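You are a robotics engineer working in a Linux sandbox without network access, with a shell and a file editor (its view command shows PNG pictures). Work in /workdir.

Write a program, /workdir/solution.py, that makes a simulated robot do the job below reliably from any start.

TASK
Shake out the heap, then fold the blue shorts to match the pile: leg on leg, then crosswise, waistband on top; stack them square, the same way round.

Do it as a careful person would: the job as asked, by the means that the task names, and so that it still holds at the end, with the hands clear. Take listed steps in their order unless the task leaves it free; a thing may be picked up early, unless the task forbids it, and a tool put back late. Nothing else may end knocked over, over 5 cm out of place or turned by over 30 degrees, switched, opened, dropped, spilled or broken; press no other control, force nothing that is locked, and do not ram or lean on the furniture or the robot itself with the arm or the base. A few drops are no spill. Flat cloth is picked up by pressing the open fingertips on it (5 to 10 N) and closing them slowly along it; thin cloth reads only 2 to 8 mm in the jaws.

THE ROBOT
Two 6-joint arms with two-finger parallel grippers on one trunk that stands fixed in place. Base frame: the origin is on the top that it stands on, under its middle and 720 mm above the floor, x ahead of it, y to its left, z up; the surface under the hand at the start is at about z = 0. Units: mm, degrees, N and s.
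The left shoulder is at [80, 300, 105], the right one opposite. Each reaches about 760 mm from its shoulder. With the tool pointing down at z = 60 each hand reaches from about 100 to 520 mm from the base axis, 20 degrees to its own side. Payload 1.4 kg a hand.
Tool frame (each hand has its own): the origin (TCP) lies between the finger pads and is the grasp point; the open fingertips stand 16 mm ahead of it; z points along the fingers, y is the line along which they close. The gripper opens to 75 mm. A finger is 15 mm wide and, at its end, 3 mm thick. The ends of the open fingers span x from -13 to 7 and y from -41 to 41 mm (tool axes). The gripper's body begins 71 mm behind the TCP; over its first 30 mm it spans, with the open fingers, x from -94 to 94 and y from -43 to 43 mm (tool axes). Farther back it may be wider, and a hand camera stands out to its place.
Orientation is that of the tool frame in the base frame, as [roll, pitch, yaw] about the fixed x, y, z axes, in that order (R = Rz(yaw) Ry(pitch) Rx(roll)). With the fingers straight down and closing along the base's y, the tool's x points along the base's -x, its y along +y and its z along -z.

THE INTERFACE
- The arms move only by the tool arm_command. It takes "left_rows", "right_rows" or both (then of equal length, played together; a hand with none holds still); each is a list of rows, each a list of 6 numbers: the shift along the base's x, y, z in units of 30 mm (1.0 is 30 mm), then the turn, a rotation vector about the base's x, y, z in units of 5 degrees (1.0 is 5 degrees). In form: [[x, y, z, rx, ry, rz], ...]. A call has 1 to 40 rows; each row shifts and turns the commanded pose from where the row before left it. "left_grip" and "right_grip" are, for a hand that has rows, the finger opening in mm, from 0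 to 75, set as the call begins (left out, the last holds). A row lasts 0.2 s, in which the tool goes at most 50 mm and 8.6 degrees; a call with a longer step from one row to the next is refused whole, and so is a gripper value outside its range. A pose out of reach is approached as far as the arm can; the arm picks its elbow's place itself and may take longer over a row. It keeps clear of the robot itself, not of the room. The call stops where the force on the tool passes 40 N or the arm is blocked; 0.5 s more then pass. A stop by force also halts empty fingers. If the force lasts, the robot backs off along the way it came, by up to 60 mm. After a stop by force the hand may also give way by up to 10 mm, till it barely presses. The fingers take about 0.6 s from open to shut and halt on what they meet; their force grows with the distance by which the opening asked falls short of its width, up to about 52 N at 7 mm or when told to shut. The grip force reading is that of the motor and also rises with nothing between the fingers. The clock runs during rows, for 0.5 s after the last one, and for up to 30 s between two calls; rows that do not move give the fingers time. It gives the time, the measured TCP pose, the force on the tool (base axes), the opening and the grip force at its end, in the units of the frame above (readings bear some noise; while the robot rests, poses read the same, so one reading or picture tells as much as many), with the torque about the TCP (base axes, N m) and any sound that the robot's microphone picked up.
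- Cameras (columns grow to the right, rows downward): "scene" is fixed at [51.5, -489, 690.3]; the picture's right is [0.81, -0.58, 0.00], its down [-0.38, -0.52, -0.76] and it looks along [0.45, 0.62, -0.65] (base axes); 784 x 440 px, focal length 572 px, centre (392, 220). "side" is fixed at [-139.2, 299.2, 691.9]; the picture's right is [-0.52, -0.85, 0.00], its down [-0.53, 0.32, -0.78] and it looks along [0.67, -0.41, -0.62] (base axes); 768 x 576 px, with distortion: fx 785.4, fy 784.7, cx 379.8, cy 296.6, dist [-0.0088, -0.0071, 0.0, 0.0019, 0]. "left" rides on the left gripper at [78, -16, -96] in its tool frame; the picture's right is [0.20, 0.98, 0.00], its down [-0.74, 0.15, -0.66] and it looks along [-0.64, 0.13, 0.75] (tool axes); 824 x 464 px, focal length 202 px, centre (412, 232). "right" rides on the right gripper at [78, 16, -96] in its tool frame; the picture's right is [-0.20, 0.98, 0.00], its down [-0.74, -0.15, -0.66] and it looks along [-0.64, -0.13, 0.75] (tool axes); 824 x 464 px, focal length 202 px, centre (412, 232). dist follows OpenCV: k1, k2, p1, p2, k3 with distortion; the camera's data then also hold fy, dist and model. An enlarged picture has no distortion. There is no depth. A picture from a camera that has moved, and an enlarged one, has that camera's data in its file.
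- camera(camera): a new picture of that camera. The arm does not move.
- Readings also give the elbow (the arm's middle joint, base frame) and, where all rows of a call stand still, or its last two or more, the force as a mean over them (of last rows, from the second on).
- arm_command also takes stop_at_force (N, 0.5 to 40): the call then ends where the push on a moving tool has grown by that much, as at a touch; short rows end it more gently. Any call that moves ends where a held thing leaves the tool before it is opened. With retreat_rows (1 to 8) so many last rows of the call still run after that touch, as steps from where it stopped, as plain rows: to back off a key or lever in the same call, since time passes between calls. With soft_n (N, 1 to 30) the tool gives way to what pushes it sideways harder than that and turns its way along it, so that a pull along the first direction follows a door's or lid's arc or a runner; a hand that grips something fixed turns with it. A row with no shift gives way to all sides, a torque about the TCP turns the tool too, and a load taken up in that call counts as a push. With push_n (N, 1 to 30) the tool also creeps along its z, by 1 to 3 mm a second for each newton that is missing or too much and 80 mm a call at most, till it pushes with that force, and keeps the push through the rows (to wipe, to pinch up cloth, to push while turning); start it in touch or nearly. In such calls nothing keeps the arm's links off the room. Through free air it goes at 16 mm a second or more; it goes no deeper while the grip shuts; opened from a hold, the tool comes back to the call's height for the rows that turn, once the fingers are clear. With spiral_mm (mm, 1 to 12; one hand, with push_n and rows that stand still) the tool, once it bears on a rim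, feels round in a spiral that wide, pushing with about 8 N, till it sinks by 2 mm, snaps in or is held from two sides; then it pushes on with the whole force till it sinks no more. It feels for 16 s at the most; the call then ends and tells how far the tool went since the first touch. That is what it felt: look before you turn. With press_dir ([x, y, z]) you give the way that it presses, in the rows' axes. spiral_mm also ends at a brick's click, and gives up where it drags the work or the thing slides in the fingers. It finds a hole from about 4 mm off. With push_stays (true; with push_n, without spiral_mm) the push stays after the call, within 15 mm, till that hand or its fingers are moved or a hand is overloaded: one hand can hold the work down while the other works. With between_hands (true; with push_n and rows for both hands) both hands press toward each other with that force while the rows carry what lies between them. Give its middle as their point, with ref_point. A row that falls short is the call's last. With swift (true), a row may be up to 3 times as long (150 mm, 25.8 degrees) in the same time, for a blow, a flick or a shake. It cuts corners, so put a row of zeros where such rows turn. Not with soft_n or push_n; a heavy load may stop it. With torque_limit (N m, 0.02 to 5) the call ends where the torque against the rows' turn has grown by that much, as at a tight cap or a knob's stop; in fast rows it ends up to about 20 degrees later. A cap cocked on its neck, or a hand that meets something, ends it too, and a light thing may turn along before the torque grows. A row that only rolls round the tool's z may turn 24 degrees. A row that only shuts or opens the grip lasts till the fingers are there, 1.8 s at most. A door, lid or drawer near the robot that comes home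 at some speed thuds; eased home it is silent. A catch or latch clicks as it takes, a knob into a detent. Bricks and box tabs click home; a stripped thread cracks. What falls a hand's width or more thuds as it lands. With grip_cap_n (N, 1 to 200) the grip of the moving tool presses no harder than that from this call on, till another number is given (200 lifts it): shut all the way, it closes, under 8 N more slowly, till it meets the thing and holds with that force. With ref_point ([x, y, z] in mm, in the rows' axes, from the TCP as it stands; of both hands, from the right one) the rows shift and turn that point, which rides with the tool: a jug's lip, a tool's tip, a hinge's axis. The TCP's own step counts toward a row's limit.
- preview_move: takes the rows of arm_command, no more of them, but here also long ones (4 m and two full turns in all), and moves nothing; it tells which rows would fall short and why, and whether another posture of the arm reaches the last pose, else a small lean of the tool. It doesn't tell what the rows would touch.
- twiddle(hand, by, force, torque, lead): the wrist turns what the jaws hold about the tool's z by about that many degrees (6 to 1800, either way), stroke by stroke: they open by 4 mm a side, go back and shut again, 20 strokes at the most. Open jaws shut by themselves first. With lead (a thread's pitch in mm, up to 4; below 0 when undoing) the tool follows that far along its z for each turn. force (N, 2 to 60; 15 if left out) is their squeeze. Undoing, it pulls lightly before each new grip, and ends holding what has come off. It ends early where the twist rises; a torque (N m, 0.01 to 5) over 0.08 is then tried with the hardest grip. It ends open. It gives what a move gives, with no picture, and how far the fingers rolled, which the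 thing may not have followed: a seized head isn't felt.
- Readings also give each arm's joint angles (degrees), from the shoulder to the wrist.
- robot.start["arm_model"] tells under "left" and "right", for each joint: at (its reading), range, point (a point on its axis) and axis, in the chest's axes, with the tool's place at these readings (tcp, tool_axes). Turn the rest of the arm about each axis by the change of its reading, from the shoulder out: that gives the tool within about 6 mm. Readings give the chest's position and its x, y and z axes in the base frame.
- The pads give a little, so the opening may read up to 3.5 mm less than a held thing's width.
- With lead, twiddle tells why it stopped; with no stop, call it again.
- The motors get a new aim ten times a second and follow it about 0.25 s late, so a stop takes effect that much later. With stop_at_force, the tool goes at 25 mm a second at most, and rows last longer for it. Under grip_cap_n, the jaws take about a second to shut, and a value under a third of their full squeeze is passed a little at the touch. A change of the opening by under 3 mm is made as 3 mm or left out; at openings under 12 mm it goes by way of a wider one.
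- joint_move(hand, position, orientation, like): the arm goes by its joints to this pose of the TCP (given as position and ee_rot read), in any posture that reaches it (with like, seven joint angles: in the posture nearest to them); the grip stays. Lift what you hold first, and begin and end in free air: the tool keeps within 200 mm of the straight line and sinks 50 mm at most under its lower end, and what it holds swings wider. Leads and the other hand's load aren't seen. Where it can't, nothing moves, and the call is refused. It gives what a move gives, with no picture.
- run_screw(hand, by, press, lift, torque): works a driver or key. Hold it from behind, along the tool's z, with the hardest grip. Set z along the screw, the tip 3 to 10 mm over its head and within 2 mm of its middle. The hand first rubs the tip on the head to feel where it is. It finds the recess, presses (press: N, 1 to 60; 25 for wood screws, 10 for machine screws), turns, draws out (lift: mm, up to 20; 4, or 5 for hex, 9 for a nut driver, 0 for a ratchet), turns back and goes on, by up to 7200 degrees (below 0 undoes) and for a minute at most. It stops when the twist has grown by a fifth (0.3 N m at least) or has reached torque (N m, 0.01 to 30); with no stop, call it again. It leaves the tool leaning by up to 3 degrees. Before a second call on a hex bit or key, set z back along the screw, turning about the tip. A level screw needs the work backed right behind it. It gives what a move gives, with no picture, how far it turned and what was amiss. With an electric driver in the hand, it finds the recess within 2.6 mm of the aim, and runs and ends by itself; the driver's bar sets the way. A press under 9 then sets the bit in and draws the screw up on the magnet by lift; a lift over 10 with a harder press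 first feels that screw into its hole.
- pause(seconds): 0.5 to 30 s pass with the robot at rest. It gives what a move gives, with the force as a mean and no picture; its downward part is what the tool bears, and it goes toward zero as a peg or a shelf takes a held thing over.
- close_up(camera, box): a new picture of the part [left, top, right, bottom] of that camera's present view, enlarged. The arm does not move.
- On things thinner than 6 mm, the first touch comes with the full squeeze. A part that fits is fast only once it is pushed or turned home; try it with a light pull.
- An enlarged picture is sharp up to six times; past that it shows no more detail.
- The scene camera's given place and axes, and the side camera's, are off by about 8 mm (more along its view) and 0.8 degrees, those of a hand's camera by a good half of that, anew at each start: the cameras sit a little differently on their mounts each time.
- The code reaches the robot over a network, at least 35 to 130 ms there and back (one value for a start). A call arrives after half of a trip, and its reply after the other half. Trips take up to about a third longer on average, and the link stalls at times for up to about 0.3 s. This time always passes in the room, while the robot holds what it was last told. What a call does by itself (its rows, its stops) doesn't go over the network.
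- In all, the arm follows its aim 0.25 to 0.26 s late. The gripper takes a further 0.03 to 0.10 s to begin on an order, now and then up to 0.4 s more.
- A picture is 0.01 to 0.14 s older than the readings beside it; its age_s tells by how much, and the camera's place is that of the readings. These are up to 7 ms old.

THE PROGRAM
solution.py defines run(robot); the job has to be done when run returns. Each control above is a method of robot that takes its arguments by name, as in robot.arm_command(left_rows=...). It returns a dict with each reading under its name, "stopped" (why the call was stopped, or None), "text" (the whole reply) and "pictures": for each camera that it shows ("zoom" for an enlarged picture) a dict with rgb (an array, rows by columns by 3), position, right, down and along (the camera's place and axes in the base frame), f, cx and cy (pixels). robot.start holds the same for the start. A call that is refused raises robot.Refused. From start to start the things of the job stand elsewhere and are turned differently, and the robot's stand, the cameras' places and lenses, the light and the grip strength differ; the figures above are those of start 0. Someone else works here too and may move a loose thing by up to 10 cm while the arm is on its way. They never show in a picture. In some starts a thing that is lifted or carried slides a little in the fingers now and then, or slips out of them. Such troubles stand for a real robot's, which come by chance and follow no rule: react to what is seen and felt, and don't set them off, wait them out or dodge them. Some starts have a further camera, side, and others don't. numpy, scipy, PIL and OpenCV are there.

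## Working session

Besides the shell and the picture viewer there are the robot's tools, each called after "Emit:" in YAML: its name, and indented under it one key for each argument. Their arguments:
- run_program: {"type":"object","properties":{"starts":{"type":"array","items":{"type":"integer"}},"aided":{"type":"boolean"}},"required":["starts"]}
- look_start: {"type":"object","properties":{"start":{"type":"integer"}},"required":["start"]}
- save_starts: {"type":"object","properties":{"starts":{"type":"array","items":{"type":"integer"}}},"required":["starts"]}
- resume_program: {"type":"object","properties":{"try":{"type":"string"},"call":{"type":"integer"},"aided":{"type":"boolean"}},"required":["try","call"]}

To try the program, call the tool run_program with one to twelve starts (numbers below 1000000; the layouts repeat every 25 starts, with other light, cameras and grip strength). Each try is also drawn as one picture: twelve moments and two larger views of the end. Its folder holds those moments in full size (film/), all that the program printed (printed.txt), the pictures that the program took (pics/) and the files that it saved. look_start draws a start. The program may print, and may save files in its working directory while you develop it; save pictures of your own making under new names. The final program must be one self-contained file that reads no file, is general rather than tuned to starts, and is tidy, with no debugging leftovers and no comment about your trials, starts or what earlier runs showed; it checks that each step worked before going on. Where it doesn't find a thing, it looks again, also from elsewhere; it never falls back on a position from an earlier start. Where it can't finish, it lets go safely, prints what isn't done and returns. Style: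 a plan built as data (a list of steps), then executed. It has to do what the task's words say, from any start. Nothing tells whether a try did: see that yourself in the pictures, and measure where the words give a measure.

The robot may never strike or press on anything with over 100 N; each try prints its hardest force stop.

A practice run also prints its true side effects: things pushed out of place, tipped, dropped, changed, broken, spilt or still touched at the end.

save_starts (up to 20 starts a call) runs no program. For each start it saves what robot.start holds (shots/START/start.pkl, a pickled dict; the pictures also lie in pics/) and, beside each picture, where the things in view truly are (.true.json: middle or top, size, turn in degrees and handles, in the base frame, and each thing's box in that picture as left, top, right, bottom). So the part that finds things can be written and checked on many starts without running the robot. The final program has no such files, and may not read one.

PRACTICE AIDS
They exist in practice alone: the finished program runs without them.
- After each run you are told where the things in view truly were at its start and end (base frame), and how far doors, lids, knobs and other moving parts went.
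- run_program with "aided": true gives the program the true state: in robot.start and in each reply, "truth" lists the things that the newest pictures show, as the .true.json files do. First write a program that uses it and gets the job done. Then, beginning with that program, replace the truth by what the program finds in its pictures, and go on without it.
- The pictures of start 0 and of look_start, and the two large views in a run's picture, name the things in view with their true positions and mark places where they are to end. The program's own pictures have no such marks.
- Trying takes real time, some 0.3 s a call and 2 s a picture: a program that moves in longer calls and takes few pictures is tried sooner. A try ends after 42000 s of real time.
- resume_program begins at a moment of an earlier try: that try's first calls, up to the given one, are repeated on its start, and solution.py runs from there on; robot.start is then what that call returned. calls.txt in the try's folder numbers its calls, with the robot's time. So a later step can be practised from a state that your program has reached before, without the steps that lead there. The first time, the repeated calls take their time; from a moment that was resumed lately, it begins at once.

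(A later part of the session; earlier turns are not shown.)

```bash
cd /workdir; wc -l src/*.py; cat src/a_head.py src/b_arms.py
```

```text
   58 src/a_head.py
  317 src/b_arms.py
  167 src/c_pics.py
  124 src/d_cal.py
   58 src/e_eyes.py
  175 src/f_shapes.py
  153 src/g_hands.py
  379 src/h_job.py
 1431 total
"""Shake out a heap of shorts, fold them like those on the pile and stack them there.

Lengths are in mm and angles in degrees, in the robot's base frame. Hands are numbered:
0 is the left one and 1 the right one.
"""
import itertools
import re
from dataclasses import dataclass, replace

import cv2
import numpy as np
from scipy.spatial.distance import cdist
from scipy.spatial.transform import Rotation

HANDS = ("left", "right")
UP = np.array([0.0, 0.0, 1.0])


class Trouble(Exception):
    """A step did not work."""


def unit(v):
    v = np.asarray(v, float)
    return v / np.maximum(np.linalg.norm(v, axis=-1, keepdims=True), 1e-9)


def norm(v):
    return np.linalg.norm(v, axis=-1)


def wrap(angle):
    return (angle + 180) % 360 - 180


def heading(v):
    return np.degrees(np.arctan2(v[..., 1], v[..., 0]))


def along(angle):
    return np.stack([np.cos(np.radians(angle)), np.sin(np.radians(angle))], -1)


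def at(point, z):
    return np.array([point[0], point[1], z], float)


def spin(axis, angle):
    """Rotation matrices about the x (0), y (1) or z (2) axis."""
    c, s = np.cos(np.radians(angle)), np.sin(np.radians(angle))
    i, j = (axis + 1) % 3, (axis + 2) % 3
    turn = np.zeros(np.shape(angle) + (3, 3))
    turn[..., axis, axis] = 1
    turn[..., i, i] = turn[..., j, j] = c
    turn[..., j, i], turn[..., i, j] = s, -s
    return turn


# ---------------------------------------------------------------------------- the arms' geometry

BASES = np.array([[60.0, 300.0, 105.0], [60.0, -300.0, 105.0]])
JOINT_LOW = np.array([-145.0, -84.0, 30.0, -20.0, -55.0, -115.0])
JOINT_HIGH = np.array([145.0, 114.0, 170.0, 85.0, 55.0, 115.0])
JOINT_SPRING = np.radians([80.0, 80.0, 80.0, 10.0, 10.0, 10.0]) * 1000  # N mm a degree
FINGERTIP = 16.0
PARKED = np.array([[30, -10, 80, 80, 0, 0], [-30, -10, 80, 80, 0, 0]], float)
# Balls that wrap an arm: twelve along its links, then those of the hand in tool axes.
HAND_BALLS = np.array([[[-40, 30, -75], [-40, -30, -75], [-25, 30, -35], [-25, -30, -35],
                        [0, 30, 5], [0, -30, 5], [25, -8 * side, -90], [78, -16 * side, -96],
                        [-75, 0, -90]] for side in (1, -1)], float)
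BALL_RADII = np.array([45, 45, 35, 35, 58, 60, 48, 35, 40, 35, 54, 35,
                       35, 35, 20, 20, 10, 10, 12, 22, 20], float)
OFF_THE_TABLE = [4, 8, 9, 12, 13, 19, 20]


def skeleton(q):
    """Fingertip places, tool axes and ball centres for joint angles of shape (..., 2, 6)."""
    axes = spin(2, q[..., 0])
    shoulder = BASES + 20 * axes[..., 0]
    elbow = shoulder + 264 * (axes @ spin(1, q[..., 1]))[..., 2]
    wrist = elbow + 252.25 * (axes @ spin(1, q[..., 1] + q[..., 2] - 13.76))[..., 2]
    axes = axes @ spin(1, q[..., 1:4].sum(-1))
    knuckle = wrist + 74 * axes[..., 2]
    motor = knuckle - 50 * axes[..., 0]
    axes = axes @ spin(0, q[..., 4]) @ spin(2, q[..., 5])
    tcp = knuckle + 166.2 * axes[..., 2] + 43.95 * axes[..., 0]
    links = [0 * tcp + BASES - 70 * UP]
    links += [shoulder + (elbow - shoulder) * t for t in (0, 1 / 3, 2 / 3)]
    links += [elbow + (wrist - elbow) * t for t in (0, 0.25, 0.5, 0.75, 1)]
    links += [knuckle, motor, knuckle + 50 * axes[..., 2]]
    hand = tcp[..., None, :] + HAND_BALLS @ np.swapaxes(axes, -1, -2)
    return tcp + FINGERTIP * axes[..., 2], axes, np.concatenate([np.stack(links, -2), hand], -2)


class Body:
    """The arms as they truly stand, their joints being off from the readings by these errors.

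    The readings are zeroed so that they nearly give the hands' true places in the home posture.
    """

    def __init__(self, home, errors=0.0):
        self.home, self.errors = home, errors
        self.shift = 0.85 * (skeleton(home)[0] - skeleton(home + errors)[0])

    def __call__(self, q):
        tips, axes, balls = skeleton(q + self.errors)
        return tips + self.shift, axes, balls + self.shift[..., None, :]


def facing(axes):
    """The way a hand faces, away from its camera, once it is swung to point straight down."""
    return np.degrees(np.arctan2(-axes[..., 1, 0] - axes[..., 0, 1],
                                 axes[..., 1, 1] - axes[..., 0, 0]))


@dataclass
class Aim:
    """A place for the fingertips, and how the hand should stand there as far as it can."""
    point: np.ndarray
    yaw: float             # the way it faces; the jaws close across that
    level: float = 0.0     # 1 where the jaws may slant no more than the lean asks
    lean: tuple = (0, 0)   # the level part of the way that the fingers point


class Planner:
    """Finds joint angles for both arms that keep clear of the robot, the table and the pile."""

    def __init__(self, body):
        self.body = body
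        # Middle, radius and height of what stands on the table; at first the arms' own plates.
        self.bumps = [(base[:2], 110, 25) for base in BASES]

    def misfit(self, q, aims, near):
        """What is wrong with postures (n, 2, 6): the faults, and what is only less good."""
        tips, axes, balls = self.body(q)
        # The robot guards itself by the readings, so the arms are kept clear by those too.
        both = np.array([balls, skeleton(q)[2]])
        apart = norm(both[:, :, 0, 3:, None] - both[:, :, 1, None, 3:]).min(0)
        apart -= BALL_RADII[3:, None] + BALL_RADII[3:]
        own = norm(both[..., 9:, None, :] - both[..., None, :4, :]).min(0)
        own -= BALL_RADII[9:, None] + BALL_RADII[:4]
        pole = norm(both[..., :2]).min(0) - BALL_RADII
        out = ((balls[:, :, 9] - BASES)[..., :2] * along(q[..., 0])).sum(-1)
        body = balls[:, :, OFF_THE_TABLE]
        height = body[..., 2] - BALL_RADII[OFF_THE_TABLE]
        for middle, radius, top in self.bumps:
            height = height - top * np.clip((radius + 60 - norm(body[..., :2] - middle)) / 60, 0, 1)
        angles = np.array([q, q + self.body.errors])
        hinges = [3 * (JOINT_LOW - angles.min(0)), 3 * (angles.max(0) - JOINT_HIGH),
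                  0.3 * (38 - apart.min(1)), 0.3 * (38 - apart.min(2)), 0.3 * (38 - own.min(3)),
                  0.3 * (90 - pole), 38 - out, 0.05 * (75 - out), 0.5 * (16 - height)]
        faults = [np.maximum(h, 0).reshape(len(q), -1) for h in hinges]
        wishes = []
        for h in (0, 1):
            aim = aims.get(h)
            wishes.append((q[:, h] - near[h]) * (0.01 if aim else 0.1))
            if aim:
                slant = axes[:, h, None, :, 1] @ at(aim.lean, -1)
                faults += [tips[:, h] - aim.point, 40 * aim.level * slant]
                wishes += [2.5 * (axes[:, h, :, 2] - unit(at(aim.lean, -1))), q[:, h, 4:5] / 50,
                           (1.2 + 4 * aim.level) * (along(facing(axes[:, h])) - along(aim.yaw))]
        return np.hstack(faults), np.hstack(wishes)

    def solve(self, q, aims, near=None, rounds=8):
        """The best posture for the aims, from q on; a hand with no aim stays at near."""
        near = q if near is None else near
        probes = np.vstack([np.zeros(12), 0.02 * np.eye(12)]).reshape(13, 2, 6)
        for _ in range(rounds):
            r = np.hstack(self.misfit(q + probes, aims, near))
            slope = (r[1:] - r[0]) / 0.02
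            steps = [np.linalg.solve(slope @ slope.T + d * np.eye(12), -slope @ r[0])
                     for d in (0.001, 0.005, 0.03, 0.3, 5.0)]
            trials = q + np.reshape(steps, (-1, 2, 6))
            mend = np.linalg.solve(slope @ slope.T + 0.3 * np.eye(12), slope)
            mends = np.hstack(self.misfit(trials, aims, near)) @ mend.T
            trials = np.concatenate([trials, trials - mends.reshape(-1, 2, 6), [q]])
            costs = (np.hstack(self.misfit(trials, aims, near)) ** 2).sum(1)
            q = trials[costs.argmin()]
            if costs[-1] - costs.min() < 0.003:
                break
        return q

    def cost(self, q, aims):
        faults, wishes = self.misfit(q[None], aims, q)
        return (faults ** 2).sum(), (wishes ** 2).sum()

    def afresh(self, q, aims, tilt=0.0):
        """Like solve, but from where each aimed hand would stand alone, tilted outward so far."""
        guess = q.copy()
        for h, aim in aims.items():
            out, alone = aim.point[:2] - BASES[h, :2], PARKED.copy()
            far = np.clip(norm(out), 200, 600)
            roll = np.clip(wrap(heading(out) - aim.yaw), -110, 110)
            alone[h] = [heading(out), far / 6 - 25, 130 - far / 7, 70, 0, roll]
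            lean = np.add(aim.lean, np.tan(np.radians(tilt)) * unit(out))
            guess[h] = self.solve(alone, {h: replace(aim, lean=lean)})[h]
        return self.solve(guess, aims, rounds=25)


# ---------------------------------------------------------------------------- moving the arms

ADRIFT = 1.7  # a free hand at rest with more lag than this has a command other than reckoned
SHORTFALL = re.compile(r"(left|right) hand .*?row (\d+).*?short by ([\d.]+) mm and ([\d.]+) deg")


def eased(length, step):
    """Fractions of a way, one for each row, that start and end gently."""
    count = int(np.ceil(1.3 * length / step)) + 1
    t = np.arange(1, count + 1) / count
    return 0.4 * t + 0.6 * t * t * (3 - 2 * t)


class Arms:
    """Plays joint paths as rows, and makes up for the give in the joints."""

    def __init__(self, robot):
        self.robot, self.reading = robot, robot.start
        self.q = self.measured()      # where the arms are meant to be
        self.bias = np.zeros((2, 6))  # what is added to that in the commands
        self.sent = self.measured()   # where the commands stand
        self.planner = Planner(Body(self.q))

    @property
    def body(self):
        return self.planner.body

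    def measured(self):
        angles = np.array([self.reading[name + "_joint angles"] for name in HANDS])
        angles = np.delete(angles, 2, axis=1) - [0, 0, 0, 0, 90, 0]
        return angles * [[-1, 1, 1, 1, -1, -1], [1, 1, 1, 1, 1, 1]]

    def tips(self):
        return self.body(self.measured())[0]

    def width(self, h):
        return self.reading[HANDS[h] + "_grip_width"]

    def strain(self, hands=(0, 1)):
        return max(norm(self.reading[HANDS[h] + "_wrist_force"]) for h in hands)

    def aim(self, h):
        tips, axes, _ = self.body(self.q)
        return Aim(tips[h], facing(axes[h]))

    @staticmethod
    def rows(path):
        tips, axes, _ = skeleton(np.array(path))
        shifts = np.diff(tips - FINGERTIP * axes[..., 2], axis=0)
        turns = Rotation.from_matrix((axes[1:] @ np.swapaxes(axes[:-1], -1, -2)).reshape(-1, 3, 3))
        return np.dstack([shifts / 30, turns.as_rotvec(degrees=True).reshape(-1, 2, 3) / 5])

    @staticmethod
    def size(rows):
        """How long rows are, 1 being the longest plain row."""
        return np.maximum(norm(rows[..., :3]) / 1.63, norm(rows[..., 3:]) / 1.68).max(-1)

    def lag(self):
        """How far each hand is from its command, as a row's shift plus its turn."""
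        return norm(self.rows([self.sent, self.measured()]).reshape(2, 2, 3)).sum(1) + 1e-6

    def play(self, path, grips=None, bias=None, swift=False, **options):
        """Goes through the postures, one a row, while the bias fades to the one given."""
        bias = self.bias if bias is None else bias
        ahead = list(path + np.linspace(self.bias, bias, len(path) + 1)[1:])
        options.update({HANDS[h] + "_grip": width for h, width in (grips or {}).items()})
        self.q, self.bias, stops = path[-1], bias, 0
        while ahead:
            way, goals = [self.sent], [0]
            for i, q in enumerate(ahead):
                parts = int(self.size(self.rows([way[-1], q]))[0] / (2.7 if swift else 0.9)) + 1
                way += list(np.linspace(way[-1], q, parts + 1)[1:])
                goals += [i] * parts
            reached = goals[self.send(way[:41], options)]
            if not self.reading["stopped"]:
                ahead = ahead[reached + 1:]
                continue
            # An arm that only trailed too far behind is led on from where it has got to.
            self.sent, ahead, swift, stops = self.measured(), ahead[reached:], False, stops + 1
            if stops > 2 or "blocked" not in self.reading["stopped"] or self.strain() > 15:
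                self.q, self.bias = self.measured(), np.zeros((2, 6))
                raise Trouble(f"the arms were stopped ({self.reading['stopped']})")

    def send(self, way, options):
        """Makes one call of a way; gives the number of rows that it ran."""
        rows = self.rows(way)
        call = {name + "_rows": rows[:, h].tolist() for h, name in enumerate(HANDS)}
        if self.size(rows).max() > 1:
            call["swift"] = True
        self.reading = self.robot.arm_command(**call, **options)
        misses = SHORTFALL.findall(self.reading["text"])
        count = min((int(miss[1]) for miss in misses), default=len(rows))
        self.sent = way[count].copy()
        for name, _, mm, degrees in misses:
            h, short = HANDS.index(name), float(mm) / 30 + float(degrees) / 5
            self.sent[h] += (self.measured() - self.sent)[h] * short / max(short, self.lag()[h])
        return count

    def wait(self, rows=1, grips=None, **options):
        self.play([self.q] * rows, grips, **options)

    def travel(self, goal, grips=None, clear=130):
        """Takes empty hands to a posture, keeping the fingertips high on the way."""
        start = self.q

        def postures(t, lead):
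            shares = t[:, None] + np.outer(t * (1 - t), [lead, -lead])
            return start + (goal - start) * shares[..., None]

        # One arm goes ahead of the other where that keeps them farther apart.
        fine = np.linspace(0, 1, 21)
        lead = min((0, 0.5, -0.5, 1, -1), key=lambda lead: 30 * abs(lead) + (
            self.planner.misfit(postures(fine, lead), {}, start)[0] ** 2).sum())
        ends = self.body(np.array([start, goal]))[0]
        path = []
        for q in postures(eased(self.size(self.rows(postures(fine, lead))).sum(), 2.0), lead)[:-1]:
            tips, axes, _ = self.body(q)
            least = np.minimum(clear, (ends[..., 2] + 1.5 * norm((tips - ends)[..., :2])).min(0))
            aims = {h: Aim(at(tips[h], least[h]), facing(axes[h]), lean=axes[h, :2, 2])
                    for h in (0, 1) if tips[h, 2] < least[h] - 1}
            path.append(self.planner.solve(q, aims))
        self.play(path + [goal], grips, np.zeros((2, 6)), swift=True)
        if self.lag().max() > ADRIFT:
            self.wait()
            adrift = self.lag() > ADRIFT
            self.sent[adrift] = self.measured()[adrift]
            self.wait()

    def route(self, stops, step, q=None):
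        """Postures that take the fingertips straight from stop to stop, each {hand: Aim}."""
        q = near = self.q if q is None else q
        tips, axes, _ = self.body(q)
        hands = list(stops[0])
        first = {h: replace(stops[0][h], point=tips[h], yaw=facing(axes[h])) for h in hands}
        table = np.array([[np.r_[s[h].point, s[h].yaw, s[h].level, s[h].lean] for h in hands]
                          for s in [first] + stops])
        table[..., 3] = np.unwrap(table[..., 3], period=360, axis=0)
        legs = np.diff(table, axis=0)
        marks = np.r_[0, np.cumsum((norm(legs[..., :3]) + abs(legs[..., 3])).max(1) + 1e-6)]
        path = []
        for mark in eased(marks[-1], step) * marks[-1]:
            row = np.apply_along_axis(lambda v: np.interp(mark, marks, v), 0, table)
            aims = {h: Aim(v[:3], v[3], v[4] ** 4, v[5:]) for h, v in zip(hands, row)}
            near = np.array([q[h] if h in aims else near[h] for h in (0, 1)])
            q = self.planner.solve(q, aims, near)
            path.append(q)
        return path

    def carry(self, stops, step=40, grips=None, keep_bias=False):
        bias = self.bias.copy()
        if not keep_bias:
            bias[list(stops[0])] = 0
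        self.play(self.route(stops, step), grips, bias, swift=step > 40)

    def settle(self, hands, within=2.5, tries=3):
        """Leads the commands on until the hands have got to where they are meant to be."""
        for _ in range(tries):
            lag = self.q - self.measured()
            off = norm(self.tips() - self.body(self.q)[0]) + abs(lag[:, 3:5]).max(1)
            late = [h for h in hands if off[h] > within + 1]
            if not late or self.strain(hands) > 12:
                return
            bias = self.bias.copy()
            bias[late] = np.clip(bias + lag, -6, 6)[late]
            self.play([self.q], bias=bias)

    def press(self, aims, force):
        """Sets the fingertips down, leading each joint on by what gives a push straight down."""
        path = self.route([aims], 15)
        nudged = path[-1] + np.eye(6)[:, None, :] * 0.1
        rise = (self.body(nudged)[0] - self.body(path[-1])[0])[..., 2].T / np.radians(0.1)
        bias = self.bias.copy()
        bias[list(aims)] -= (force * rise / JOINT_SPRING)[list(aims)]
        self.play(path + path[-1:], bias=bias)
```

```bash
cd /workdir; cat src/g_hands.py
```

```text
# ---------------------------------------------------------------------------- handling cloth

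@dataclass
class Pinch:
    point: np.ndarray
    ridge: float           # heading of the ridge that the jaws are to raise
    opening: float
    roll: float = 0.0      # by how much the wrist will have to roll afterwards
    lean: tuple = (0, 0)
    drift: tuple = (0, 0)  # how far the hand moves while the jaws shut
    least: float = 1.5     # what the jaws read with all the layers; 0 to only hold them down
    either_way: bool = True  # whether the hand may also face the other way along the ridge


def from_outside(edge, outward, depth, opening):
    """A pinch so far inside an edge, with the hand leaning out to spare what lies behind it."""
    return Pinch(edge - depth * outward, heading(outward), opening, lean=-0.33 * outward)


def moved(aims, shift):
    return {h: replace(aim, point=aim.point + shift) for h, aim in aims.items()}


def drawn_back(aims, height):
    return {h: replace(aim, point=aim.point - height * at(aim.lean, -1)) for h, aim in aims.items()}


class Hands:
    """Pinches, carries, shakes and lets go of cloth."""

    def __init__(self, arms, eyes):
        self.arms, self.eyes, self.planner = arms, eyes, arms.planner
        self.held = {}    # for each hand that holds cloth, where it took it
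        self.twist = {}   # each hand's yaw against the line from the right hand to the left one
        self.lifts = 0    # how often the cloth has been taken up to be carried
        self.misses = 0   # how many pinches in a row have not caught all of it
        self.last = np.zeros(2)  # where it was last let go
        self.doubted = False     # the cells that it covered before it seemed to have moved

    def stance(self, pinches, z):
        """The cost, the posture and the aims of the best way to make these pinches."""
        kept = {h: self.arms.aim(h) for h in self.held if h not in pinches}
        rest = np.array([self.arms.q[h] if h in kept else PARKED[h] for h in (0, 1)])
        ways, turns = [], [(0, 180) if p.either_way else (0,) for p in pinches.values()]
        for tilt, *flips in itertools.product((0, 35), *turns):
            aims = {h: Aim(at(p.point, z), wrap(p.ridge + flip), 1, p.lean)
                    for (h, p), flip in zip(pinches.items(), flips)}
            q = self.planner.solve(self.planner.afresh(rest, aims, tilt), {**aims, **kept}, rest)
            faults, wishes = self.planner.cost(q, aims)
            rolls = sum((max(0, abs(q[h, 5] + p.roll) - 90) / 15) ** 2 for h, p in pinches.items())
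            ways.append((5 * faults + wishes + rolls, q, aims, kept))
        return min(ways, key=lambda way: way[0])

    def pinch(self, view, pinches, lift=40):
        arms = self.arms
        cost, q, aims, kept = self.stance(pinches, view.z - 3)
        log("pinch", round(cost, 1), q.round().tolist(), {h: (a.point.round(), round(a.yaw), round(facing(arms.body(q)[1][h]))) for h, a in aims.items()})
        if cost > 150:
            raise Trouble("the cloth is out of reach")
        arms.travel(self.planner.solve(q, {**kept, **drawn_back(aims, 55)}),
                    {h: float(p.opening) for h, p in pinches.items()})
        if not kept:
            self.check_place(view, pinches)
        arms.carry([{**kept, **drawn_back(aims, 25)}], 25, keep_bias=True)
        arms.settle(aims, 2, 2)
        offs = [arms.tips()[h] - aim.point for h, aim in drawn_back(aims, 25).items()]
        log("offs", np.round(offs).tolist())
        if (np.abs(offs) > [20, 20, 40]).any():
            raise Trouble("a hand did not get to the cloth")
        thin = aims
        for force in (7, 4, 4):
            arms.press(thin, force)
            self.shut({h: pinches[h] for h in thin if pinches[h].least}, aims)
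            log("TRY", force, {h: (pinches[h].least, round(pinches[h].opening), arms.width(h), arms.tips()[h] - aims[h].point) for h in thin})
            thin = {h: aims[h] for h in thin if arms.width(h) < pinches[h].least}
            if not thin:
                break
            arms.wait(1, {h: float(pinches[h].opening) for h in thin})
        self.held.update({h: arms.tips()[h, :2] for h in aims})
        self.misses = self.misses + 1 if thin else 0
        if thin:
            self.release()
            raise Trouble("the jaws did not catch all of the cloth")
        lifted = {h: replace(aims[h], point=at(self.held[h], view.z + lift))
                  for h in aims if pinches[h].least}
        self.twist = {h: arms.aim(h).yaw - heading(np.subtract(*arms.tips())) for h in (0, 1)}
        self.lifts += lift > 30
        self.carry([{**kept, **lifted}], 30)

    def check_place(self, view, pinches):
        """Sees from close by that the cloth has not moved, unless a second look has shown that."""
        doubted, self.doubted = self.doubted, False
        if (view.cloth ^ doubted).sum() > 0.06 * view.cloth.sum():
            if any(bared(self.eyes.take(h), view, p.point) > 1200 for h, p in pinches.items()):
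                self.doubted = view.cloth
                raise Trouble("the cloth no longer lies where it was seen")

    def shut(self, pinches, aims):
        """Shuts the jaws slowly along the cloth, then squeezes it.

        Only under a cap do the jaws follow up as thick cloth gives, so the cap is lifted last.
        """
        arms, grips = self.arms, dict.fromkeys(pinches, 0)
        goal = {h: replace(aims[h], point=aims[h].point + at(p.drift, 0))
                for h, p in pinches.items() if np.any(p.drift)}
        arms.play(arms.route([goal], 5) if goal else [arms.q], grips, grip_cap_n=25)
        for cap in (45, 200):
            arms.wait(1, grips, grip_cap_n=cap)

    def check(self):
        for h in self.held:
            if not 0.8 < self.arms.width(h) < 40:
                raise Trouble(f"the {HANDS[h]} hand holds no cloth")

    def carry(self, stops, step=40):
        self.arms.carry(stops, step)
        self.check()

    def span(self):
        return norm(np.subtract(*self.arms.tips()))

    def both(self, middle, span, angle=90.0, lean=(0, 0)):
        """Aims for both hands, the left one lying at that heading from the right one."""
        half = at(along(angle) * span / 2, 0)
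        return {h: Aim(middle + side * half, self.twist[h] + angle, lean=lean)
                for h, side in enumerate((1, -1))}

    def shake(self, aims, times, stroke):
        top = self.arms.q
        low = self.planner.solve(top, moved(aims, stroke), rounds=15)
        self.arms.play([low, low, top, top] * times, swift=True)
        self.check()

    def release(self, opening=45, strokes=None):
        """Opens the jaws and lifts them, after a stroke that smooths out what they gathered."""
        aims, self.held = {h: self.arms.aim(h) for h in self.held}, {}
        if aims:
            self.last = np.mean([aim.point[:2] for aim in aims.values()], 0)
            self.arms.wait(1, dict.fromkeys(aims, opening))
            for h, stroke in enumerate(strokes or []):
                aims[h].point = aims[h].point + stroke
            self.arms.carry([aims, moved(aims, 65 * UP)], keep_bias=True)

    def pat(self, point, z):
        """Presses lightly on cloth at that height, with the hand that gets there best."""
        ways = [self.stance({h: Pinch(point, heading(point - BASES[h, :2]), 40)}, z)
                for h in (0, 1)]
        cost, q, aims, _ = min(ways, key=lambda way: way[0])
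        if cost > 150:
            raise Trouble("the cloth is out of reach")
        self.arms.travel(self.planner.solve(q, moved(aims, 70 * UP)), dict.fromkeys(aims, 40), 170)
        self.arms.press(aims, 4)
        self.arms.carry([moved(aims, 80 * UP)], keep_bias=True)
```

```bash
cd /workdir; cat src/h_job.py
```

```text
# ---------------------------------------------------------------------------- the job

FOLD = (266.0, 257.0)  # from the waistband's edge to the crosswise pinches: outside, and inside
SHORT = WAIST - 62     # with less between the hands than this, an end of the waistband is loose
# Ways, as (x, z), to lay hanging shorts down: stretched out, or with a pleat to keep the hems near.
STRETCHED = [(330, 190), (250, 70), (190, 14)]
PLEATED = [(360, 335), (275, 320), (285, 280), (380, 195), (255, 105), (180, 62), (178, 14)]


class Job:
    """The steps of the job. Each ends with a look at the shorts, to see that it worked."""

    def __init__(self, robot):
        self.arms = Arms(robot)
        self.eyes = Eyes(robot, self.arms)
        self.hands = Hands(self.arms, self.eyes)
        self.pile = self.pile_view = None  # the frame of the pile's top shorts, and a view of them
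        self.desk = self.grid = None       # the frame and the cells of the place beside the pile
        self.barred = self.view = None     # the cells that the pile covers; the shorts as last seen
        self.waist_near = False            # whether they lie with their waistband toward the robot
        self.taut = WAIST                  # their span between the hands when they last hung
        self.loose = 0                     # the hand beyond which some waistband then hung
        self.join = 0.0                    # how far to the left their legs should meet
        self.leg = 165.0                   # how wide each leg has to lie
        self.fold = None                   # where their fold was held, in the pile's frame

    def find_pile(self, pictures):
        grid = Grid((250, -100), (500, 700), 3.0)
        shorts = self.view is not None and grown(filled(grid, self.view.outline), 5)
        view = View(grid, pictures, 40, shorts)
        pile, overlap = fit(view, FOLDED)
        log("pile", pile, overlap)
        if overlap < 0.8:
            raise Trouble("the pile is not in view")
        self.pile, self.pile_view = pile, view
        self.arms.planner.bumps[2:] = [(pile.place(MIDDLE), 180, 45)]

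    def survey(self):
        pictures = self.eyes.survey()
        self.find_pile(pictures)
        self.desk = Frame(np.array([0, np.clip(self.pile.place(MIDDLE)[1] + 410, -40, 175)]), 0)
        self.grid = Grid(self.desk.place([400, 0]), (340, 360), 2.0)
        self.barred = grown(filled(self.grid, self.pile.place(FOLDED)), 14)
        self.see(pictures[-2:])

    def see(self, pictures):
        line = View(self.grid, pictures, barred=self.barred).outline
        box = np.array([at(point, z) for point in line[::5] for z in (0, 40)])
        self.view = View(self.grid, [self.eyes.enlarged(p, box) for p in pictures],
                         barred=self.barred)

    def look(self):
        try:
            self.see(self.eyes.look(LOOKS[0]))
        except Trouble:
            self.see(self.eyes.look(LOOKS[1]))

    def hang(self, span, shakes):
        """Holds the shorts up, draws them taut and shakes them; gives the span that it took."""
        hands, y = self.hands, self.desk.origin[1]
        hands.carry([hands.both([330, self.arms.tips()[:, 1].mean(), 300],
                                (hands.span() + span) / 2), hands.both([400, y, 560], span)], 60)
        while hands.span() > span - 25 and span < 560:
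            span += 40
            hands.carry([hands.both([400, y, 560], span)])
        hands.shake(hands.both([400, y, 560], span), shakes, (50, 0, -90))
        self.taut = hands.span()
        log("span", round(span), round(self.taut))
        return span

    def lay(self, way, aslant=0):
        """Lays the hanging shorts along a way, moving to the right by twice aslant as they land."""
        y = self.desk.origin[1]
        self.hands.carry([
            self.hands.both([x, y + aslant * np.interp(z, (14, 190, 470), (-1, 1, 0)), z],
                            self.taut + 12) for x, z in [(620, 470), (480, 380), *way]], 45)

    def lay_end_out(self):
        """Lays the shorts down so that the waistband's loose end trails out to the side."""
        side = 1 - 2 * self.loose
        self.lay(STRETCHED, 45 * side)
        self.hands.carry([moved({self.loose: self.arms.aim(self.loose)}, [0, -60 * side, 0])])
        self.hands.release()
        self.waist_near = True
        self.look()

    def lay_down(self):
        """Lays down what a hand still holds, with the held place toward the robot."""
        hands, tips = self.hands, self.arms.tips()
        hands.held = {h: place for h, place in hands.held.items() if self.arms.width(h) > 0.8}
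        if any(tips[h, 2] > 90 for h in hands.held):
            self.waist_near = False
            y = self.desk.origin[1] + sum(120 * (2 * h - 1) for h in hands.held)
            span = hands.span() if len(hands.held) == 2 else 300
            hands.twist = {0: -130, 1: -50}
            top = hands.both([380, y, 620], span)
            hands.carry([hands.both(at(tips.mean(0), max(300, tips[0, 2])), span), top], 50)
            hands.shake(top, 2, (50, 0, -90))
            way = [(600, 500), (480, 400), *PLEATED[:4], (230, 50), (195, 14)]
            hands.carry([hands.both([x, y, z], span) for x, z in way], 45)
        hands.release()

    def let_go(self, troubles):
        """Frees the hands, as gently as it can; tells whether it could."""
        for way in (self.lay_down, self.hands.release, self.hands.release):
            try:
                way()
                return True
            except troubles as trouble:
                print(f"Could not put the shorts down: {trouble}.")
        return False

    def withdraw(self, troubles):
        try:
            self.arms.travel(LOOKS[0])
        except troubles as trouble:
            print(f"Could not take the hands away: {trouble}.")

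    def look_again(self):
        if self.view is not None and not np.allclose(self.arms.q, LOOKS[0]):
            self.look()

    def make_room(self):
        """Draws a heap that lies against the left arm's foot away from it."""
        corner, (pleat, _) = heap_holds(self.view)
        if norm(pleat - BASES[0, :2]) < 150:
            self.hands.pinch(self.view, {1: from_outside(*corner, 18, 50)}, lift=12)
            self.hands.carry([moved({1: self.arms.aim(1)}, [70, -100, 0])], 30)
            self.hands.release()
            self.look()

    def shake_out(self):
        hands = self.hands
        corner, (pleat, forth) = heap_holds(self.view)
        self.draw("heap", [corner[0], pleat])  # log
        hands.pinch(self.view, {0: from_outside(pleat, forth, 12, 38)}, lift=9)
        aside = self.arms.aim(0).point + at(40 * along(heading(forth) - 50), 0)
        hands.carry([{0: replace(self.arms.aim(0), point=aside, lean=(0, -0.4))}], 30)
        hands.pinch(self.view, {1: from_outside(*corner, 18, 50)})
        # The pleat is held double: turned like this, its loose end points away from the shorts.
        hands.twist = {0: -135, 1: np.clip(wrap(self.arms.aim(1).yaw), -60, 60) - 90}
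        self.hang(290, 3)
        self.loose = 0
        self.lay_end_out()

    def beside_loose_end(self, tips):
        """Where to hold the waistband so that a covered or bunched end falls open, if it is so."""
        end, other = tips[self.loose], tips[1 - self.loose]
        width, way = norm(end - other), unit(end - other)
        seams = self.view.outline[waistband(self.view)]
        if len(seams) > 30 and norm(seams - end).min() > 60:
            return seams[norm(seams - other - 150 * way).argmin()]
        if width < self.taut + 5:
            return end - way * min(110, WAIST - width, width - 130)
        return None

    def spread(self):
        hands, beside = self.hands, None
        if self.waist_near:
            tips = waist_corners(self.view, self.desk)
            beside = self.beside_loose_end(tips) if self.taut < SHORT else None
            if beside is not None:
                tips[self.loose] = beside
            ends = [(tip, -90) for tip in tips]
        else:
            ends = waistband_ends(self.view, hands.last)
        self.draw("first", [e[0] for e in ends])  # log
        inset = 10 + 6 * min(hands.misses, 2)
        hands.pinch(self.view, {h: Pinch(Frame(tip, way).place([8 - 16 * h, inset]), way, 40,
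                                         least=1.9) for h, (tip, way) in enumerate(ends)})
        span = self.hang(hands.span() + 70, 3)
        if self.taut < SHORT:
            if beside is None:
                self.loose = int(self.arms.width(1) > self.arms.width(0))
            self.lay_end_out()
            raise Trouble("the hands held only a part of the waistband")
        self.lay(STRETCHED)
        self.peek()  # log
        self.hang(span, 2)
        self.lay(PLEATED)
        hands.release()
        self.waist_near, self.join = self.taut < WAIST + 15, 0.0
        self.look()
        if not self.waist_near:
            raise Trouble("the hands did not hold the waistband")
        log("legs", np.round(leg_widths(self.view, self.desk, self.join)))
        if min(leg_widths(self.view, self.desk, self.join)) < self.leg:
            self.leg -= 15  # a leg that keeps its turn here can still fall open in the next fold
            raise Trouble("a leg lies doubled over")

    def pair_legs(self):
        """Lays the legs' inner corners so close together that one pinch takes both."""
        for most in (25, 27, 32, 40):
            left, right = self.desk.place(inner_hem_corners(self.view, self.desk, self.join))
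            log("hems", left, right)
            if abs(left - right)[0] < 20 and norm(left - right) < most:
                return
            self.join = self.desk.local(right)[1]
            self.draw("pair", [left, right])  # log
            self.hands.pinch(self.view, {0: Pinch(left + [-16, 22], -75, 40)}, lift=20)
            self.hands.carry([moved({0: self.arms.aim(0)}, at(right - left + [0, 9], -8))])
            self.arms.settle([0], 4, 1)
            self.hands.release(30)
            self.look()
        raise Trouble("the legs do not stay side by side")

    def fold_lengthwise(self):
        hands = self.hands
        middle = waist_middle(self.view, *waist_corners(self.view, self.desk))
        left, right = self.desk.place(inner_hem_corners(self.view, self.desk, self.join))
        self.draw("MI", [middle, left, right])  # log
        hands.pinch(self.view, {
            0: Pinch(middle + [52, 0], 0, 60, 120, least=3.5),
            1: Pinch((left + right) / 2 - [24, 0], heading(left - right + [0, 60]) - 90, 75, 70,
                     least=2.85)})
        self.waist_near = False
        tips, y, span = self.arms.tips(), self.desk.origin[1] + 25, 400
        top = hands.both([390, y, 390], span)
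        hands.carry([hands.both([370, tips[:, 1].mean(), 200], hands.span() + 50,
                                heading(tips[0] - tips[1]) % 360 - 25),
                     hands.both([380, y, 330], span - 35, 120), top], 50)
        hands.shake(top, 2, (30, 0, -60))
        log("span", round(hands.span()))
        if self.arms.width(0) < 3.2:
            hands.held.pop(1)
            self.arms.wait(1, {1: 45})
            raise Trouble("a layer of the waistband slid out of the jaws")
        span = min(span, hands.span() + 12)
        # The table is known to reach as far out as the line of the pile's far side.
        depth = (FOLDED[1, 0] - self.pile.local(self.desk.origin)[0]) / along(self.pile.angle)[0]
        lane = Frame(self.desk.place([np.clip(depth - 235, 215, 250), -25]), 12)
        hands.carry([hands.both(at(lane.place([x, 0]), z), span, 102, (0.8, 0.1))
                     for x, z in [(390, 300), (390, 150), (90, 100), (0, 14)]], 45)
        hands.release(25, [(-35, -7, 8)] * 2)
        self.look()
        self.draw("half")  # log
        log("overlap", fit(self.view, HALVED, [-78])[1])
        if fit(self.view, HALVED, [-78])[1] < 0.855:
            raise Trouble("the legs do not lie on each other")

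    def check_pile(self):
        if bared(self.eyes.take(1), self.pile_view, self.pile.place(MIDDLE)) > 400:
            self.find_pile(self.eyes.look(LOOKS[2]) + self.eyes.look(LOOKS[1]))

    def fold_onto_pile(self):
        hands, pile = self.hands, self.pile
        shorts, overlap = fit(self.view, HALVED, [-78])
        cloth = shorts.local(self.view.points)
        outer, inner = (cloth[abs(cloth[:, 0] - x) < 10, 1] for x in FOLD)
        ends = shorts.place(np.c_[FOLD, [outer.max() - 32, inner.min() + 38]])
        log("halved", round(shorts.angle), round(overlap, 2), cloth.min(0), cloth.max(0))
        # The fingers on the waistband's side stand still, so that its layers stay together.
        hands.pinch(self.view, {h: Pinch(ends[h], shorts.angle + 80, 75, roll, least=3.0,
                                         drift=-40 * along(shorts.angle - 10), either_way=False)
                                for h, roll in enumerate((-106, -144))})
        grips = shorts.local(np.array([hands.held[0], hands.held[1]]))
        length, span = grips[:, 0].mean() - 4, norm(grips[0] - grips[1]) - 5
        side, angle = 33 + span / 2, 45 + heading(grips[0] - grips[1]) / 2
        log("grips", grips.round().tolist(), round(span), round(hands.span()))

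        taut = span + 48  # slack between the hands would let the hems curl inward

        def over_pile(ahead, z, aside=0, span=taut, lean=1.8):
            aims = hands.both(at(pile.place([ahead, side + aside]), z), span, pile.angle + angle)
            aims[0].lean = lean * along(pile.angle + 28)
            return aims

        first = next(s for s in range(10, 200, 5)
                     if norm(pile.place([s - 15, grips[1, 1]]) - BASES[1, :2]) > 132)
        between = self.desk.place([300, -240])
        hands.carry([hands.both(at(ends.mean(0), 110), taut, shorts.angle + angle),
                     hands.both(at(ends.mean(0), 340), taut, shorts.angle + angle + 10),
                     hands.both(at(between, length + 115), taut, pile.angle + 70),
                     over_pile(first + 10, length + 95, -9)], 45)
        self.peek()  # log
        log("span", round(hands.span()), self.arms.q[0].round(), (self.arms.body(self.arms.q)[1][0] @ [-95, 0, 29]).round())
        # Drawn taut, the right arm gives more than the left, which the first stops make up for.
        way = [(first, length + 50, -9), (first + 5, length - 10, -9), (first + 75, length - 40, 3),
               (length - 30, 105, 3, taut, 0.3), (length, 66, 0, span, 0)]
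        hands.carry([over_pile(*stop) for stop in way], 30)
        self.arms.settle((0, 1), 3, 2)
        log("placed", first, pile.local(self.arms.tips()).round().tolist(), self.arms.tips()[:, 2].round())
        self.view, self.fold = None, pile.local(self.arms.tips())
        hands.release(30, [at(reach * along(pile.angle), 22) for reach in (0, 20)])

    def see_stack(self):
        """A view of the stack; and its near, right, far and left edge in the pile's frame."""
        grid = Grid(self.pile.place(MIDDLE), 230, 2.0, self.pile.angle)
        view = View(grid, self.eyes.look(LOOKS[1]) + self.eyes.look(LOOKS[2], [1]), 50)
        cloth = self.pile.local(view.points)
        self.note(view.pictures)  # log
        return view, np.r_[cloth.min(0), cloth.max(0)]

    def straighten_legs(self):
        """Holds the waistband down and tugs the legs' side till it just covers the pile's."""
        hands, pile, spot = self.hands, self.pile, np.array([115, self.fold[0, 1] + 22])
        waist, reach = pile.place([30, 90]), unit(pile.place(spot) - BASES[0, :2])
        for _ in range(3):
            view, edges = self.see_stack()
            lack = FOLDED[:, 1].max() + 13 - edges[3]
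            log("lack", round(lack))
            if abs(lack) < 8:
                return
            hands.pinch(view, {0: Pinch(pile.place(spot), heading(reach), 36, lean=0.5 * reach),
                               1: Pinch(waist, heading(waist - BASES[1, :2]), 30, least=0)}, 18)
            log("took", (pile.local(hands.held[0]) - spot).round())
            spot = pile.local(hands.held[0]) + [0, lack + 5 * np.sign(lack)]
            pulled = replace(self.arms.aim(0), point=at(pile.place(spot), 60), lean=0.5 * reach)
            hands.carry([{0: pulled}], 15)
            self.arms.settle([0], 2, 2)
            log("tugged", (pile.local(self.arms.tips()[0]) - spot).round(), self.arms.tips()[0, 2].round())
            hands.release(30)

    def smooth(self):
        """Pats down what is left standing up: the waistband's end, and both ends of the fold."""
        for place in ([22, self.fold[0, 1] - 65], *(self.fold + [8, 0])):
            self.hands.pat(self.pile.place(place), 50)

    def check_stack(self):
        edges = self.see_stack()[1]
        off = edges - np.r_[FOLDED.min(0), FOLDED.max(0)]
        log("edges", edges.round(), off.round())
        if abs(off).max() > 25:
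            raise Trouble(f"an edge of the shorts lies {abs(off).max():.0f} mm from the pile's")


# ---------------------------------------------------------------------------- the plan

@dataclass
class Step:
    name: str
    action: object
    back: int = 0   # how far to go back if it fails twice, or after taking the cloth up
    tries: int = 4


PLAN = [
    Step("find the pile and the heap", Job.survey, tries=2),
    Step("make room round the heap", Job.make_room, back=-1),
    Step("shake out the heap", Job.shake_out, back=-1),
    Step("spread the shorts by their waistband", Job.spread, tries=6),
    Step("lay the legs side by side", Job.pair_legs, back=1, tries=3),
    Step("fold leg on leg", Job.fold_lengthwise, back=2, tries=3),
    Step("see where the pile is", Job.check_pile, tries=2),
    Step("fold crosswise onto the pile", Job.fold_onto_pile, back=4, tries=3),
    Step("lay the legs' side on the pile's", Job.straighten_legs, back=-1),
    Step("smooth the shorts", Job.smooth, back=-1),
    Step("have the stack square", Job.check_stack, tries=1),
]
TIME_LIMIT = 700  # s


def run(robot):
    carry_out(Job(robot), PLAN, (Trouble, robot.Refused))


def carry_out(job, plan, troubles):
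    index, failed, failures = 0, False, [0] * len(plan)
    while index < len(plan):
        step, lifts = plan[index], job.hands.lifts
        try:
            if failed:
                job.look_again()
            step.action(job)
            index, failed = index + 1, False
        except troubles as trouble:
            print(f"Could not {step.name}: {trouble}.")
            log("TROUBLE", step.name, trouble)
            failed, failures[index] = True, failures[index] + 1
            spent = failures[index] >= step.tries or job.arms.reading["time_s"] > TIME_LIMIT
            free = job.let_go(troubles)
            if spent or not free:
                if free:
                    job.withdraw(troubles)
                print("Not done: " + "; ".join(step.name for step in plan[index:]) + ".")
                return
            if job.hands.lifts > lifts or failures[index] > 1:
                index -= step.back
    print("The shorts lie folded on the pile.")
```

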